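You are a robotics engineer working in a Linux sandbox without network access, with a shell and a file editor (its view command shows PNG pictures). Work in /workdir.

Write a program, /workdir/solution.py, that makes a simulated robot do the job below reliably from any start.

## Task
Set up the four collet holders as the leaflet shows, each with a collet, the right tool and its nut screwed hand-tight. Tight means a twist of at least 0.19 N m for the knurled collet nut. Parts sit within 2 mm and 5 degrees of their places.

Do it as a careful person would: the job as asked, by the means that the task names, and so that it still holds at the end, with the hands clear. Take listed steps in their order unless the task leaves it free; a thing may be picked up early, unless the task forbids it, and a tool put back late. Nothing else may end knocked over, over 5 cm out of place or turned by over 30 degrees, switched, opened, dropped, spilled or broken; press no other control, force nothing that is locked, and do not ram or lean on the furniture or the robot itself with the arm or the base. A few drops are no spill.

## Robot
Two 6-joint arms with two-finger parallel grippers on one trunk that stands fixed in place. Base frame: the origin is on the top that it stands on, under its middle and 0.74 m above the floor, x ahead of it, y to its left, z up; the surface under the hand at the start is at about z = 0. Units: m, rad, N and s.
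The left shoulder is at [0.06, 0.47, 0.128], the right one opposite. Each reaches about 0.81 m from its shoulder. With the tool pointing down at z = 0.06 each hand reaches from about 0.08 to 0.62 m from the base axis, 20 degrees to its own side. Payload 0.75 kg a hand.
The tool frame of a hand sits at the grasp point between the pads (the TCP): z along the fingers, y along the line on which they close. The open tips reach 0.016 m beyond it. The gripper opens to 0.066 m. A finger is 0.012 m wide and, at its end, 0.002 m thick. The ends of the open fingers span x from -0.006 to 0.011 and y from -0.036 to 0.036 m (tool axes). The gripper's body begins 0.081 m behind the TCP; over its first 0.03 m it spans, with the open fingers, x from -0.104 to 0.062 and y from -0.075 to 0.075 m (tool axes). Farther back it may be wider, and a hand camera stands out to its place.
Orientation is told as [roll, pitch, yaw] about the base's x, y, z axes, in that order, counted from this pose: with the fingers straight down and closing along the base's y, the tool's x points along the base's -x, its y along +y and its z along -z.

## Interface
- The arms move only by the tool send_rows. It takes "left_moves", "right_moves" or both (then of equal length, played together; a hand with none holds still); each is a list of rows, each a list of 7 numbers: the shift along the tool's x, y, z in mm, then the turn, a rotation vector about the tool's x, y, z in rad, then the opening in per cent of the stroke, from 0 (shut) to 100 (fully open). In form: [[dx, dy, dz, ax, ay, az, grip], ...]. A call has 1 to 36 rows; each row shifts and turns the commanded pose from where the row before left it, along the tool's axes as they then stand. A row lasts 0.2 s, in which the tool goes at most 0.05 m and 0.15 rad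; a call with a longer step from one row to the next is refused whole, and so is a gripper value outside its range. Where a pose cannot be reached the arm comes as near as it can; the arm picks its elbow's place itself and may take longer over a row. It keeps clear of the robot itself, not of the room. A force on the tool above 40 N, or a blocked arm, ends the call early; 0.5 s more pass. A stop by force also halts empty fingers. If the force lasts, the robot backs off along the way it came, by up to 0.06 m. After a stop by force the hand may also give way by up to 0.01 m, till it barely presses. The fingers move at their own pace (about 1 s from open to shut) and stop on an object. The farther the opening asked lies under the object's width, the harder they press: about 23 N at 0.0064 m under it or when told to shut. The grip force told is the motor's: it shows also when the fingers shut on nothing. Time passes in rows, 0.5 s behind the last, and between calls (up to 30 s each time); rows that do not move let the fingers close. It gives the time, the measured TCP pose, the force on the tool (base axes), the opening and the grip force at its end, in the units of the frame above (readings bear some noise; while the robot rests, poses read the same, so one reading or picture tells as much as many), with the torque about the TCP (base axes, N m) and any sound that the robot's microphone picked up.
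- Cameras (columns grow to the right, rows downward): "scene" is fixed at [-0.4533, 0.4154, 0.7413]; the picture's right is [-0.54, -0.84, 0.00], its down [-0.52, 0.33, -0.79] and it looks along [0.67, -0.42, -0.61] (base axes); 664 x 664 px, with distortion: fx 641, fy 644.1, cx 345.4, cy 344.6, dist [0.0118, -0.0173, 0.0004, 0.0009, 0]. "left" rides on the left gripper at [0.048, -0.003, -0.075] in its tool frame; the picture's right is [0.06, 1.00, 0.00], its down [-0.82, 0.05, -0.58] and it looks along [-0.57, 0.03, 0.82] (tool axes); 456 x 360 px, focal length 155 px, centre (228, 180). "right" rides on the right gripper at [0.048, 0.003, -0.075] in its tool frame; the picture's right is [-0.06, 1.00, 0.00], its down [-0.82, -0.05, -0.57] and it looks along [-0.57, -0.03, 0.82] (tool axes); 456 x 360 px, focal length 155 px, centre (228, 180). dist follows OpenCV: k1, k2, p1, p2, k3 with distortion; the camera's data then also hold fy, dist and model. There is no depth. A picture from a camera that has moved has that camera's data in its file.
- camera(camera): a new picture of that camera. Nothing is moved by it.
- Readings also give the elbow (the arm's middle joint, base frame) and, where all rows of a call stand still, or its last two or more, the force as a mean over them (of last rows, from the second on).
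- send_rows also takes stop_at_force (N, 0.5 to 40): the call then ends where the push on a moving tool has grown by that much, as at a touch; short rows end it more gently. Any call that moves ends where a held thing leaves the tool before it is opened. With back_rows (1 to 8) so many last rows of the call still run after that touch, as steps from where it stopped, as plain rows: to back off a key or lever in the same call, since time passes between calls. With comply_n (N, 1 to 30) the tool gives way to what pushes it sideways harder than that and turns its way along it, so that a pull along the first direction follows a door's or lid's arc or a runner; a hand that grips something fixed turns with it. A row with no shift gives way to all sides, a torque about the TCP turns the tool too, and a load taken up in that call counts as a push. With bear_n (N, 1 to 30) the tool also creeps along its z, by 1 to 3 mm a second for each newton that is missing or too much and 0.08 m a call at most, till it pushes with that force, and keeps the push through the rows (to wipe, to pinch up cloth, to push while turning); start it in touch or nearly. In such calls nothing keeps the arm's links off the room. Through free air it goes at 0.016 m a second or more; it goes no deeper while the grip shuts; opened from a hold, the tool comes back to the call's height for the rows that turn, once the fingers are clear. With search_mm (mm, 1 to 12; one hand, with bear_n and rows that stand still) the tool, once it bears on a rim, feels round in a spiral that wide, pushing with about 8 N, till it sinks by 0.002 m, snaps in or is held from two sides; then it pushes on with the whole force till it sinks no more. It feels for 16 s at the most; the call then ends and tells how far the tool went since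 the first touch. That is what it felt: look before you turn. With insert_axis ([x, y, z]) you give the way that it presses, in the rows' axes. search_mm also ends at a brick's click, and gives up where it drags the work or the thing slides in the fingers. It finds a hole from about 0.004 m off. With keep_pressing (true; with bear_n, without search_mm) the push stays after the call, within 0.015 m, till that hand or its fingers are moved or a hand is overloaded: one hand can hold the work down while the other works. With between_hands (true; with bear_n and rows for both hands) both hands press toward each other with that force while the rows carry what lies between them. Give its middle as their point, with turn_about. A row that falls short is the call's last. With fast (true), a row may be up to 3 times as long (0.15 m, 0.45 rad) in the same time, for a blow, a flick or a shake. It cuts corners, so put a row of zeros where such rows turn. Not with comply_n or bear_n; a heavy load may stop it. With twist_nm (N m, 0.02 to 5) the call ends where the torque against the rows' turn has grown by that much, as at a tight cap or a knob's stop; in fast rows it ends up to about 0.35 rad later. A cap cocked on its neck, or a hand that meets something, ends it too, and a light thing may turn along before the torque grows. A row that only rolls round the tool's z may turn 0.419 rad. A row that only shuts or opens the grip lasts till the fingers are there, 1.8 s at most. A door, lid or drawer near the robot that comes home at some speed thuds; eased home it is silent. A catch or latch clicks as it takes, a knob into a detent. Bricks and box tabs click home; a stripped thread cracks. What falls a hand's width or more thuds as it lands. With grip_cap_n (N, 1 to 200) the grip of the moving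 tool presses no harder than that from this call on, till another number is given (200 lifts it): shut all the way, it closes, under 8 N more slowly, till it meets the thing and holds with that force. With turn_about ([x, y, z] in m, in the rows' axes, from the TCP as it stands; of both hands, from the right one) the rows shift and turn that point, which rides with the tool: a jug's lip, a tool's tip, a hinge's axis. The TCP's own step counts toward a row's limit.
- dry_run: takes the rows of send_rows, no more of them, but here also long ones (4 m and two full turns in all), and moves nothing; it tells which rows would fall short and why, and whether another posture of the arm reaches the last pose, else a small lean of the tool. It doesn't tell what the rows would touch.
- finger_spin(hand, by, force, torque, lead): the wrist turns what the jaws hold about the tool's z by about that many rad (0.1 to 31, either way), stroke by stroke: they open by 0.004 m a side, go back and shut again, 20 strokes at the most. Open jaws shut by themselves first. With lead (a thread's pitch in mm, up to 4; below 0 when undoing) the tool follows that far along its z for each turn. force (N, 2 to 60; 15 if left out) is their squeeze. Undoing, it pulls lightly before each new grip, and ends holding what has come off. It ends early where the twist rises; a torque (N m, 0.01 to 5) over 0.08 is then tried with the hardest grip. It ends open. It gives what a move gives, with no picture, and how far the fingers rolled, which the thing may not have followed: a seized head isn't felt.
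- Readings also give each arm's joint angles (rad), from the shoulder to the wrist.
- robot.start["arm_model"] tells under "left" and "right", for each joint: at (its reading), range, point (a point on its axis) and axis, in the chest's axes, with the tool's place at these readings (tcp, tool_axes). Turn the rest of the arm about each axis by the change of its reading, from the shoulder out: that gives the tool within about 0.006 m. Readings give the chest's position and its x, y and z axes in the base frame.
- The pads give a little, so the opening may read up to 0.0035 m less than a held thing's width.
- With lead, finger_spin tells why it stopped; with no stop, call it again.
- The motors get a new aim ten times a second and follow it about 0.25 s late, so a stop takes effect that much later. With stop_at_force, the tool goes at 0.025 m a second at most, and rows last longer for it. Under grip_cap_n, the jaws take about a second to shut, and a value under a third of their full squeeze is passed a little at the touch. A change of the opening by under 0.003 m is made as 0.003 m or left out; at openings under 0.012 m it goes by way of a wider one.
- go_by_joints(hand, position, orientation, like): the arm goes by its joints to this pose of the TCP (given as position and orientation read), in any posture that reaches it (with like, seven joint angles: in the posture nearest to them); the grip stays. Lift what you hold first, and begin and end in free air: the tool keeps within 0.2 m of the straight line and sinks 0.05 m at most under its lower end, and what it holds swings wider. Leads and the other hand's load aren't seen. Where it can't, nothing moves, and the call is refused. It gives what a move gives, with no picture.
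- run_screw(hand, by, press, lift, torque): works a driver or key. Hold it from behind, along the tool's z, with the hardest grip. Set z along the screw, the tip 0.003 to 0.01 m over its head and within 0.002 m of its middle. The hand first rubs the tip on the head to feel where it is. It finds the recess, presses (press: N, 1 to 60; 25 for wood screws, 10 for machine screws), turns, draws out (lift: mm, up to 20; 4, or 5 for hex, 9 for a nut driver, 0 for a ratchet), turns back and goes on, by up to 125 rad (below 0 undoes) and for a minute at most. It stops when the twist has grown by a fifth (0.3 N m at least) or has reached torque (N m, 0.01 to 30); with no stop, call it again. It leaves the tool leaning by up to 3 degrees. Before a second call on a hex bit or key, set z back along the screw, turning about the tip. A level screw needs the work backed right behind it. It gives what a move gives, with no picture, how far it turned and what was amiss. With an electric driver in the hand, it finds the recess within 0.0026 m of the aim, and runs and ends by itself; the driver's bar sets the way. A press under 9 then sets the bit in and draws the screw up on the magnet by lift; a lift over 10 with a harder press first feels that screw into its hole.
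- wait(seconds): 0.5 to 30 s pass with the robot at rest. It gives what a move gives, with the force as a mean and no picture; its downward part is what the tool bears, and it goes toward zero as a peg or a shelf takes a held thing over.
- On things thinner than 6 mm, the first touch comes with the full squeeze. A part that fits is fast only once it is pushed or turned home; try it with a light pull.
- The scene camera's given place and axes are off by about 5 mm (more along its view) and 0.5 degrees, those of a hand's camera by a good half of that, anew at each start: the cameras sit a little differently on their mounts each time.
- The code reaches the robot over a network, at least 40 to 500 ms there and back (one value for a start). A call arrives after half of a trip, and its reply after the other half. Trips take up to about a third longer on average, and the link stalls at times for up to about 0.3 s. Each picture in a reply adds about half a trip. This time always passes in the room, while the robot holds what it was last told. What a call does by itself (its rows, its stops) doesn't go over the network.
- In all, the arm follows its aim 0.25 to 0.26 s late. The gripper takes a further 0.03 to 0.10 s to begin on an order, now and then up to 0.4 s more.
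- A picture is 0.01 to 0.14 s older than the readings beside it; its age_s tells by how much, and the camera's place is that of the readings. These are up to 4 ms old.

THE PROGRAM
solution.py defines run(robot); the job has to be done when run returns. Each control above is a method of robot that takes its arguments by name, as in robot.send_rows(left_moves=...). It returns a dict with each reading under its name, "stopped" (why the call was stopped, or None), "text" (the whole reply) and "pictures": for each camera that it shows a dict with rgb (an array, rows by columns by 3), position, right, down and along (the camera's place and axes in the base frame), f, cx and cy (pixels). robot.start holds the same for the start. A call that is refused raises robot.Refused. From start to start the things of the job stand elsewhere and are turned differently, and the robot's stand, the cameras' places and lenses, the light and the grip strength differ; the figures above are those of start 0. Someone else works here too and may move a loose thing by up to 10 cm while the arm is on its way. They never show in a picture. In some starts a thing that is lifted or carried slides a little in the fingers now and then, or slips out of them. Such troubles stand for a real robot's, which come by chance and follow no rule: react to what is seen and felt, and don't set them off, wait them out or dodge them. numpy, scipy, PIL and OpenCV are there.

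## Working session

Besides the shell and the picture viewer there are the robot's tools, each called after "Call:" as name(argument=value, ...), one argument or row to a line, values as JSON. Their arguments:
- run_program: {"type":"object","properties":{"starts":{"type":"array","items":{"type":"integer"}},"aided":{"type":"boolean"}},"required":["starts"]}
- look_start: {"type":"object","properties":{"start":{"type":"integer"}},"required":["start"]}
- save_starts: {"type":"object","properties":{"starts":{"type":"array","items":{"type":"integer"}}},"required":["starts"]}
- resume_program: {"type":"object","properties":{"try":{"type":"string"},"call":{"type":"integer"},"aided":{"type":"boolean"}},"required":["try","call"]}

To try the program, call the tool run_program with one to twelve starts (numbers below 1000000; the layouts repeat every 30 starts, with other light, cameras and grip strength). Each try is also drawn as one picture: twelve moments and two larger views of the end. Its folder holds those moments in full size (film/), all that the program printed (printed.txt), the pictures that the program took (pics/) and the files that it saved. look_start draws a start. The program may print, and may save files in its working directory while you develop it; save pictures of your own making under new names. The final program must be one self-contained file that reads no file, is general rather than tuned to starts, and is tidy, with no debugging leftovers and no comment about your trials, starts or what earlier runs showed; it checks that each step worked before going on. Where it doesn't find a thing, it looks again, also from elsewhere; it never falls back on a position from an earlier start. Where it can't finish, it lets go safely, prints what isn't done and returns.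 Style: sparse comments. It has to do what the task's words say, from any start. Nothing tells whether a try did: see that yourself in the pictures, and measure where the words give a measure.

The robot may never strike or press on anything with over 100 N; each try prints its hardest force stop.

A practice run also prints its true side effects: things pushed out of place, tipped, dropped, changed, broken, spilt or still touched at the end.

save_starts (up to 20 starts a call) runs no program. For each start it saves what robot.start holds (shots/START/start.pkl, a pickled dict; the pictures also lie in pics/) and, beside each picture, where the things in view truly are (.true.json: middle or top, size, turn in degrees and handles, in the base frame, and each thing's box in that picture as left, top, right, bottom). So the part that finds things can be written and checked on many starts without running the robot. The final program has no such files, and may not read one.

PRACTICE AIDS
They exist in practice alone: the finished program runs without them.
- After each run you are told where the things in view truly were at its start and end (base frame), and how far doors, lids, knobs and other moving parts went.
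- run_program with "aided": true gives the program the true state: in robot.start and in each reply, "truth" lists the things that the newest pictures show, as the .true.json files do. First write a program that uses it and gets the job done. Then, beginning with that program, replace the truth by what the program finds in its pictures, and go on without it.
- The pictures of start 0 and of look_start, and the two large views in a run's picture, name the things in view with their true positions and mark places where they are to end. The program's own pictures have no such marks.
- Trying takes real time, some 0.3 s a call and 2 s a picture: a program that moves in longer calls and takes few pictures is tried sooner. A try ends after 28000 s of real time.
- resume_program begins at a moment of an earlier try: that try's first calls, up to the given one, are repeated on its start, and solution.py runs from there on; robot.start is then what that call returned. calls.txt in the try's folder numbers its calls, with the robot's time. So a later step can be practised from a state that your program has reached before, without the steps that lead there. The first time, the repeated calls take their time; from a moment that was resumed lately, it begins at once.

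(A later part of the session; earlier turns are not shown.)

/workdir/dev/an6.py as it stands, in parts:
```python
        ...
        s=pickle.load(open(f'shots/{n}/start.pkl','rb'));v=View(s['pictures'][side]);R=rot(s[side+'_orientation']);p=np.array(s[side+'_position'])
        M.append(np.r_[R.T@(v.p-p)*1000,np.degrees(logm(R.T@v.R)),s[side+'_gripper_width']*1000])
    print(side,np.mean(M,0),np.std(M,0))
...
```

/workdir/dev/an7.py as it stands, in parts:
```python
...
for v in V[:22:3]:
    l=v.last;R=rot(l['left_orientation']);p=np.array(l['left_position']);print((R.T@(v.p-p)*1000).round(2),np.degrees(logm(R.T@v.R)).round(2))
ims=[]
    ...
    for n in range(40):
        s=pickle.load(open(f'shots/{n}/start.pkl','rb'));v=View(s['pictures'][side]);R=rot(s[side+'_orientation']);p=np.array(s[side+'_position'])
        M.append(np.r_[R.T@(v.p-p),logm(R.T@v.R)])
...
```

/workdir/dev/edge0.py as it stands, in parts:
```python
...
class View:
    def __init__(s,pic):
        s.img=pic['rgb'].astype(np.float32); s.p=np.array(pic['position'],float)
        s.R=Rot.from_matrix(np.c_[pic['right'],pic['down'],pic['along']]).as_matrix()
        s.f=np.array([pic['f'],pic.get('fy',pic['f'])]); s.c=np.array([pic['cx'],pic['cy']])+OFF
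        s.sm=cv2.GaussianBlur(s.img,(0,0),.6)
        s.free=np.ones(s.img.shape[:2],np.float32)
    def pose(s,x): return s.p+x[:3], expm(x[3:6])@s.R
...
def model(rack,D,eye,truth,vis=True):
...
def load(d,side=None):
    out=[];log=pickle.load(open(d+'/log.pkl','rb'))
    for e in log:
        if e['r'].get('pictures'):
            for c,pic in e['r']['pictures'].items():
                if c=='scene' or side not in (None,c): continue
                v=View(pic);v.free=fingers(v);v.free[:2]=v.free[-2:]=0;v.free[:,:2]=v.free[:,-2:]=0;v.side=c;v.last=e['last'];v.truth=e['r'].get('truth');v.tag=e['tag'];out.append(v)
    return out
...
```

```bash
cd /workdir
cat > dev/p1.py <<'EOF'
"""Sets up the four collet holders: collets first, then tools, then nuts, as on the leaflet."""
import cv2
import numpy as np
from numpy.linalg import norm
from scipy.spatial.transform import Rotation

MM = 0.001
DEG = np.pi / 180
UP = np.array([0.0, 0.0, 1.0])

RACK = (0.0332, 0.160, 0.035)       # half width, half length, height
PITCH = 0.080
FLANGE_R, FLANGE_Z = 0.025, 0.0472
NOSE_R, MOUTH_R, NOSE_Z = 0.0152, 0.0126, 0.0771

ANY, BRIGHTER, DARKER, WARMER, COLDER = range(5)    # how the outer side of an edge differs


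# ---------------------------------------------------------------- geometry

def turn(vector):
    return cv2.Rodrigues(np.asarray(vector, float))[0]


def turn_of(matrix):
    return Rotation.from_matrix(matrix).as_rotvec()


def unit(vector):
    return vector / (norm(vector, axis=-1, keepdims=True) + 1e-12)


def cross(a, b):
    return a[..., [1, 2, 0]] * b[..., [2, 0, 1]] - a[..., [2, 0, 1]] * b[..., [1, 2, 0]]


def level(point, z=0.0):
    return np.array([point[0], point[1], z])


def heading(angle):
    return np.array([np.cos(angle), np.sin(angle), 0.0])


def bearing(vector):
    return np.arctan2(vector[1], vector[0])


def wrap(angle):
    return (angle + np.pi) % (2 * np.pi) - np.pi


class Pose:
    def __init__(self, p, R):
        self.p, self.R = np.asarray(p, float), np.asarray(R, float)

    def __matmul__(self, other):
        return Pose(self.out(other.p), self.R @ other.R)

    def out(self, points):
        return points @ self.R.T + self.p

    def into(self, points):
        return (points - self.p) @ self.R

    def inverse(self):
        return Pose(-self.p @ self.R, self.R.T)

    def moved(self, step):
        return Pose(self.p + step[:3], turn(step[3:6]) @ self.R if len(step) > 3 else self.R)

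    def step_to(self, other):
        return np.r_[other.p - self.p, turn_of(other.R @ self.R.T)]


def attitude(yaw, lean=0.0):
    """Hand axes with the camera facing along yaw and the fingers swung that way by lean."""
    return turn([0, 0, yaw]) @ turn([0, -lean, 0]) @ np.diag([-1.0, 1.0, -1.0])


def standing(x, y, yaw=0.0, z=0.0):
    return Pose([x, y, z], turn([0, 0, yaw]))


# ---------------------------------------------------------------- outlines
# An outline has a row for each sample: point (3), tangent (3), weight, contrast.
# Tangents run anticlockwise as seen, so that the outer side is on their right.

def samples(points, tangents, weight, contrast):
    out = np.empty((len(points), 8))
    out[:, :3], out[:, 3:6], out[:, 6], out[:, 7] = points, tangents, weight, contrast
    return out


def segment(a, b, count, weight=1.0, contrast=ANY):
    a, b = np.asarray(a, float), np.asarray(b, float)
    return samples(a + (b - a) * (np.arange(count)[:, None] + 0.5) / count, unit(b - a), weight, contrast)


def ring(centre, radius, count, weight=1.0, contrast=ANY):
    angle = np.arange(count) * 2 * np.pi / count
    x, y, z = np.cos(angle), np.sin(angle), np.zeros(count)
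    return samples(centre + radius * np.c_[x, y, z], np.c_[-y, x, z], weight, contrast)


def facing(outline, eye):
    """Cosine between a level outline's outer side and the way to the eye."""
    return (cross(outline[:, 3:6], UP) * unit(eye - outline[:, :3])).sum(1)


def flanks(centre, low, high, eye, count, weight=1.0, contrast=ANY):
    """Side contours of an upright cone; low and high are (radius, z)."""
    (r0, z0), (r1, z1) = low, high
    away = eye - centre
    cosine = (r0 + (r1 - r0) * (eye[2] - z0) / (z1 - z0)) / (norm(away[:2]) + 1e-9)
    spread = np.arccos(np.clip(cosine, -1, 1))
    lines = []
    for side in (1, -1):
        out = heading(bearing(away) + side * spread)
        ends = [level(centre, z0) + r0 * out, level(centre, z1) + r1 * out][::side]
        lines.append(segment(*ends, count, weight * (abs(cosine) < 0.9), contrast))
    return np.vstack(lines)


def box_outline(half_x, half_y, height, eye, gap):
    corners = np.array([[half_x, half_y, 0], [-half_x, half_y, 0], [-half_x, -half_y, 0], [half_x, -half_y, 0]])
    lines = []
    for a, b in zip(corners, np.roll(corners, -1, 0)):
        seen = cross(b - a, UP) @ (eye - a) > 0
        count = round(norm(b - a) / gap)
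        lines.append(segment(a, b, count, 0.6 * seen, WARMER))
        lines.append(segment(a + height * UP, b + height * UP, count, 1.0 - seen, WARMER))
    return np.vstack(lines)


def hide(outline, eye, posts):
    """Drops what lies behind upright cylinders, given as (centre, radius, bottom, top)."""
    points = outline[:, :3]
    sight = eye - points
    rise = np.where(abs(sight[:, 2]) < 1e-6, 1e-6, sight[:, 2])
    for centre, radius, bottom, top in posts:
        ends = np.sort(np.clip((np.array([[bottom], [top]]) - points[:, 2]) / rise, 0, 1), 0)
        offset = centre[:2] - points[:, :2]
        t = np.clip((offset * sight[:, :2]).sum(1) / ((sight[:, :2] ** 2).sum(1) + 1e-12), *ends)
        outline[(ends[1] > 0.004) & (norm(t[:, None] * sight[:, :2] - offset, axis=1) < radius), 6] = 0
    return outline


def holder_place(index):
    return np.array([0.0, (1.5 - index) * PITCH, 0.0])


def rack_outline(eye, loads=(None,) * 4):
    """In the rack's frame; loads gives the cylinders that stand on each holder."""
    lines, posts = [box_outline(*RACK, eye, 0.006)], []
    for index, load in enumerate(loads):
        place = holder_place(index)
        lines.append(ring(place + FLANGE_Z * UP, FLANGE_R, 40, 1.0, DARKER))
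        lines.append(ring(place + NOSE_Z * UP, NOSE_R, 32, 0.7, DARKER))
        lines.append(ring(place + NOSE_Z * UP, MOUTH_R, 32, 0.0 if load else 1.0, BRIGHTER))
        posts += [(place, FLANGE_R + MM, RACK[2], FLANGE_Z), (place, NOSE_R + MM, FLANGE_Z, NOSE_Z)]
        posts += [(place, *cylinder) for cylinder in load or ()]
    return hide(np.vstack(lines), eye, posts)


FINGER = np.array([[-11.5, 0, -40], [-1, 0, 16], [7, 0, 16], [7, 1.2, 16], [21.5, 20, -26]]) * MM


def finger_corners(width, side):
    return (FINGER + [0, width / 2, 0]) * [1, side, 1]


def finger_outline(width):
    lines = []
    for side in (1, -1):
        root, far, near, edge, back = finger_corners(width, side)
        for a, b, count in (((root + 2 * far) / 3, far, 14), (far, near, 8), (edge, (edge + back) / 2, 20)):
            lines.append(segment(*[a, b][::side], count, 1.0, BRIGHTER))
    return np.vstack(lines)


# ---------------------------------------------------------------- pictures

def lookup(image, pixels):
    flat = pixels.reshape(-1, 2).astype(np.float32)
    count = len(flat)
    flat = np.resize(flat, (count // 1024 + 1, 1024, 2))
    values = cv2.remap(image, flat, None, cv2.INTER_LINEAR)
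    return values.reshape(-1, *image.shape[2:])[:count].reshape(*pixels.shape[:-1], *image.shape[2:])


class Picture:
    """A hand camera's picture, with its colours taken relative to the bench top."""

    def __init__(self, data, width):
        self.f, self.centre = data["f"], np.array([data["cx"], data["cy"]]) - 0.5
        self.width = width
        rgb = cv2.GaussianBlur(data["rgb"].astype(np.float32), (0, 0), 0.5) + 4
        wood = (rgb[..., 0] > 1.3 * rgb[..., 2]) & (rgb[..., 0] > rgb[..., 1]) & (rgb[..., 1] > 70)
        self.colour = rgb / (np.median(rgb[wood], 0) if wood.sum() > 500 else np.float32([200, 155, 110]))
        self.light = self.colour.mean(2)
        self.cold = (self.colour[..., 2] - self.colour[..., 0]) / (self.colour[..., 2] + self.colour[..., 0])
        self.free = np.zeros(rgb.shape[:2], np.float32)
        self.free[2:-2, 2:-2] = 1
        self.pose = None

    def pixels(self, points):
        return points[..., :2] / np.maximum(points[..., 2:], 0.005) * self.f + self.centre

    def project(self, points):
        return self.pixels(self.pose.into(points))

    def on_plane(self, pixels, z):
        flat = (pixels - self.centre) / self.f
        rays = np.concatenate([flat, np.ones_like(flat[..., :1])], -1) @ self.pose.R.T
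        return self.pose.p + rays * (z - self.pose.p[2]) / np.minimum(rays[..., 2:], -1e-3)

    def mask_fingers(self, mount):
        mask = np.zeros(self.free.shape, np.uint8)
        for side in (1, -1):
            corners = self.pixels(mount.into(finger_corners(self.width, side)))
            rim, bottom = self.centre[0] + side * 400, 2 * self.centre[1] + 1
            shape = np.vstack([corners, [rim, corners[-1, 1] - 12], [rim, bottom], [corners[0, 0], bottom]])
            cv2.fillPoly(mask, [np.round(shape * 16).astype(np.int32)], 1, shift=4)
        self.free[cv2.dilate(mask, np.ones((5, 5), np.uint8)) > 0] = 0

    def trace(self, outline, frame):
        """Pixels and outward normals of an outline whose frame is given in camera axes."""
        points = frame.out(outline[:, :3])
        pixels = self.pixels(points)
        along = unit(self.pixels(points + 1e-4 * outline[:, 3:6] @ frame.R.T) - pixels)
        return pixels, np.c_[-along[:, 1], along[:, 0]]

    def contrast(self, pixels, normals, kind, reach):
        step = lookup(self.colour, pixels + reach * normals) - lookup(self.colour, pixels - reach * normals)
        lighter, warmer = step.sum(-1), step[..., 0] - step[..., 2]
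        right = np.choose(kind.astype(int), [1.0, lighter, -lighter, warmer, -warmer]) > 0
        return np.sqrt((step ** 2).sum(-1) / 3) * right * (lookup(self.free, pixels) > 0.99)

    def edges(self, pixels, normals, kind, window):
        """Distance along each normal to the likeliest edge, and that edge's clearness."""
        offsets = np.arange(-2.5 * window - 0.5, 2.5 * window + 0.6, 0.25)
        profile = self.contrast(pixels[:, None] + offsets[:, None] * normals[:, None], normals[:, None],
                                kind[:, None], 0.6)
        before, middle, after = profile[:, :-2], profile[:, 1:-1], profile[:, 2:]
        peaks = middle * ((middle >= before) & (middle > after) & (before > 0) & (after > 0))
        best = (np.minimum(peaks, 0.3) * np.exp(-0.5 * (offsets[1:-1] / window) ** 2)).argmax(1)
        a, b, c, peak = (values[np.arange(len(best)), best] for values in (before, middle, after, peaks))
        shift = np.clip((a - c) / (2 * (a - 2 * b + c) - 1e-9), -0.5, 0.5)
        return offsets[best + 1] + 0.25 * shift, np.clip((peak - 0.025) / 0.1, 0, 1)


class Fit:
    """Fits model(x) -> (outline, its frame in camera axes) to a picture; x starts at 0 with covariance prior."""

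    def __init__(self, picture, model, prior, tries=3, noise=1.0):
        self.picture, self.model, self.noise = picture, model, noise
        self.prior = np.diag(np.square(prior)) if np.ndim(prior) == 1 else prior
        results = [self.refine(x) for x in self.seeds(tries)]
        _, self.score, self.seen, self.x, self.information = max(results, key=lambda result: result[0])

    def linearise(self, x):
        outline, frame = self.model(x)
        pixels, normals = self.picture.trace(outline, frame)
        slopes = []
        for step in np.eye(len(x)) * 1e-5:
            other, frame = self.model(x + step)
            slopes.append((self.picture.pixels(frame.out(other[:, :3])) - pixels) * 1e5)
        keep = (outline[:, 6] > 0) & (abs(pixels - self.picture.centre) < self.picture.centre + 15).all(1)
        return outline[keep], pixels[keep], normals[keep], np.stack(slopes, -1)[keep]

    def seeds(self, count):
        """Best places on a grid over the three directions in which the outline is least certain."""
        start = np.zeros(len(self.prior))
        outline, pixels, normals, slopes = self.linearise(start)
        if len(outline) < 8:
            return [start]
        root = np.linalg.cholesky(self.prior)
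        across = np.einsum("ni,nij->nj", normals, slopes) @ root
        _, spans, modes = np.linalg.svd(across / np.sqrt(len(across)), full_matrices=False)
        spans, modes = spans[:3], modes[:3]
        gap = max(0.8, (np.prod(np.maximum(5.5 * spans, 1)) / 3000) ** (1 / len(spans)))
        axes = [np.arange(-n, n + 1) * gap / max(span, 1e-9) for span in spans for n in [int(2.8 * span / gap)]]
        grid = np.stack(np.meshgrid(*axes), -1).reshape(-1, len(axes))
        grid = grid[norm(grid, axis=1) < 3.3]
        places = grid @ modes @ root.T
        some = slice(None, None, len(outline) // 160 + 1)
        moved = pixels[some] + np.einsum("nij,kj->kni", slopes[some], places)
        strength = self.picture.contrast(moved, normals[some], outline[some, 7], max(1.0, 0.7 * gap))
        score = np.minimum(strength, 0.3) @ outline[some, 6] * (1 - 0.01 * (grid ** 2).sum(1))
        chosen = []
        while len(chosen) < count and score.max() > 0:
            best = score.argmax()
            chosen.append(places[best])
            score[norm((grid - grid[best]) * spans, axis=1) < 1.9 * gap] = 0
        return chosen or [start]

    def refine(self, x):
        stiffness = np.linalg.inv(self.prior)
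        for window in (2.2, 1.8, 1.4, 1.1, 0.9, 0.8):
            outline, pixels, normals, slopes = self.linearise(x)
            if len(outline) < 8:
                return -np.inf, 0.0, 0.0, x, 0 * stiffness
            miss, clear = self.picture.edges(pixels, normals, outline[:, 7], window)
            across = np.einsum("ni,nij->nj", normals, slopes)
            step = np.zeros(len(x))
            for _ in range(3):
                weight = outline[:, 6] * clear / (1 + ((miss - across @ step) / (0.7 * window)) ** 2)
                information = across.T @ (across * weight[:, None]) / self.noise ** 2
                step = np.linalg.solve(information + stiffness,
                                       across.T @ (weight * miss) / self.noise ** 2 - stiffness @ x)
            x = x + step
        seen = outline[:, 6] @ (lookup(self.picture.free, pixels) > 0.99)
        support = outline[:, 6] @ (clear * np.exp(-0.5 * ((miss - across @ step) / 0.7) ** 2))
        return support - 0.5 * x @ stiffness @ x, support / (seen + 1e-9), seen, x, information

    def spread(self):
        return np.sqrt(np.diag(np.linalg.inv(self.information + np.linalg.inv(self.prior))))


def given_pose(data):
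    axes = np.c_[data["right"], data["down"], data["along"]]
    return Pose(data["position"], Rotation.from_matrix(axes).as_matrix())


def read_pose(reply, side):
    angles = Rotation.from_euler("xyz", reply[side + "_orientation"])
    return Pose(reply[side + "_position"], angles.as_matrix() @ attitude(0))
EOF
cat > dev/t1.py <<'EOF'
import sys,pickle,glob; sys.path.insert(0,'dev')
import p1
from p1 import *
from plot import grid
np.set_printoptions(suppress=True,precision=2,linewidth=200)
def show(pic,outs,f=2,box=None):
    im=cv2.resize(np.clip(pic.colour*[200,160,115],0,255)[...,::-1].astype(np.uint8)*1,None,fx=f,fy=f,interpolation=cv2.INTER_CUBIC)
    im[cv2.resize(pic.free,None,fx=f,fy=f)<.5]//=np.uint8([1,2,2])
    for o,fr in outs:
        uv,n=pic.trace(o,fr)
        for (a,b),k,m in zip(uv,o[:,6],n):
            if k>0 and abs(a)<2000 and abs(b)<2000:
                c=(int(((a+.5)*f-.5)*16),int(((b+.5)*f-.5)*16));cv2.circle(im,c,14,(0,0,255),-1,cv2.LINE_AA,4)
    return im if box is None else im[box[1]*f:box[3]*f,box[0]*f:box[2]*f]
if __name__=='__main__':
    D=[]
    for n in range(0,40,3):
        s=pickle.load(open(f'shots/{n}/start.pkl','rb'))
        for side in ('left','right'):
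            d=s['pictures'][side];D.append((n,side,Picture(d,s[side+'_gripper_width']),read_pose(s,side).inverse()@given_pose(d)))
    for e in pickle.load(open('runs/003_start0/log.pkl','rb')):
        if e['r'].get('pictures'):
            d=e['r']['pictures']['left'];D.append((0,'left',Picture(d,e['last']['left_gripper_width']),read_pose(e['last'],'left').inverse()@given_pose(d)))
    free=[(0,0),(1,0),(3,1),(4,0),(4,1)]
    p1.FINGER[4]=[.02,.03,-.026]
    for it in range(8):
        H=np.eye(5)*1e3;b=np.zeros(5);X=[]
        for n,side,pic,mount in D:
            F=Fit(pic,lambda x:(finger_outline(pic.width),mount.moved(x).inverse()),[.002]*3+[.003]*3,noise=.5);X.append(np.r_[F.x[:3]*1000,F.score])
            o,fr=F.model(F.x);uv,nn=pic.trace(o,fr);d,c=pic.edges(uv,nn,o[:,7],2.5 if it<4 else 1);J=[]
            for k in free:
                p1.FINGER[k]+=1e-5;J.append(((pic.trace(*F.model(F.x))[0]-uv)*nn).sum(1)*1e5);p1.FINGER[k]-=1e-5
            J=np.array(J).T;c=c*(1 if pic.width>.06 else 10)
            H+=J.T@(J*c[:,None]);b+=J.T@(c*d)
        for k,v in zip(free,np.linalg.solve(H,b)): p1.FINGER[k]+=v
        print((p1.FINGER*1000).ravel(),np.mean(X,0),np.std(X,0))
    print(np.array(X).T)
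    ims=[]
    for n,side,pic,mount in D[:3]+D[-4:-1]:
        F=Fit(pic,lambda x:(finger_outline(pic.width),mount.moved(x).inverse()),[.002]*3+[.003]*3,noise=.5);pic.mask_fingers(mount.moved(F.x))
        ims.append(show(pic,[F.model(F.x)],2,(0,120,456,300)))
    grid(ims,2,'v/a.png')
EOF
time python3 dev/t1.py
```

```text
[ -3.8    0.   -40.    -2.4    0.    16.     7.     0.    16.     7.     5.41  16.    20.98  16.81 -26.  ] [-0.79  0.34 -0.9   0.14] [2.95 3.04 2.5  0.06]
[ -0.93   0.   -40.    -3.31   0.    16.     7.     0.    16.     7.     5.45  16.    20.79  20.58 -26.  ] [-0.94  0.15 -0.68  0.14] [2.9  3.09 2.28 0.06]
[  0.77   0.   -40.    -3.81   0.    16.     7.     0.    16.     7.     8.23  16.    21.31  10.6  -26.  ] [-0.94  0.34  0.2   0.13] [2.42 3.31 2.65 0.06]
[ -1.39   0.   -40.    -3.34   0.    16.     7.     0.    16.     7.     7.56  16.    21.54  12.42 -26.  ] [-1.43 -0.05 -0.16  0.15] [2.5  3.1  2.33 0.07]
[ -1.12   0.   -40.    -3.4    0.    16.     7.     0.    16.     7.     7.73  16.    21.4   13.79 -26.  ] [-1.21  0.32 -0.54  0.14] [2.45 3.12 2.57 0.07]
[ -0.08   0.   -40.    -3.6    0.    16.     7.     0.    16.     7.     8.85  16.    21.09  12.8  -26.  ] [-1.18 -0.24 -0.36  0.14] [2.82 2.8  2.15 0.06]
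[ -1.02   0.   -40.    -3.25   0.    16.     7.     0.    16.     7.    10.15  16.    21.2    9.23 -26.  ] [-1.46 -0.26 -0.11  0.15] [2.56 3.41 2.16 0.07]
[ -1.22   0.   -40.    -3.17   0.    16.     7.     0.    16.     7.     9.91  16.    21.25   9.76 -26.  ] [-0.97  0.15 -0.47  0.15] [2.5  3.06 2.29 0.07]
[[-0.79  0.32 -1.21  0.99  0.16 -5.46 -4.27  0.17  0.79 -2.07 -2.36 -0.92  0.05  1.38 -2.13 -2.73 -0.04  5.28  4.01 -1.5  -2.51  1.41 -1.05  2.21 -4.31 -6.7  -2.42  1.63 -4.78 -1.97 -1.17  1.41
  -3.18 -1.58 -0.73]
 [ 0.71  1.69 -0.73  3.93 -1.64 -6.63 -2.57 -4.53  0.77  1.45 -1.44 -3.26 -0.05  3.22 -1.88  2.96  3.49  1.89 -2.81 -4.19 -0.44  4.42 -2.96  1.42  4.   -1.46 -2.76  1.22 -1.12  5.11  5.15  1.21
   4.54  0.95 -4.55]
 [-1.72  0.84 -1.12  4.16  0.24 -1.94  2.5  -0.16 -2.78 -0.84 -2.06 -1.22  0.35 -2.44 -3.71  1.29  0.41 -0.27  4.24  1.55 -5.08  1.78 -1.   -2.54  4.    1.46 -2.09 -2.19 -3.04 -1.8   2.44 -4.28
  -1.07 -1.    0.73]
 [ 0.11  0.23  0.1   0.1   0.15  0.36  0.14  0.15  0.09  0.01  0.06  0.06  0.22  0.1   0.17  0.09  0.1   0.11  0.11  0.17  0.26  0.15  0.05  0.1   0.12  0.27  0.11  0.18  0.17  0.22  0.22  0.2
   0.3   0.19  0.18]]
real	0m20.728s
user	0m20.334s
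sys	0m0.267s
```

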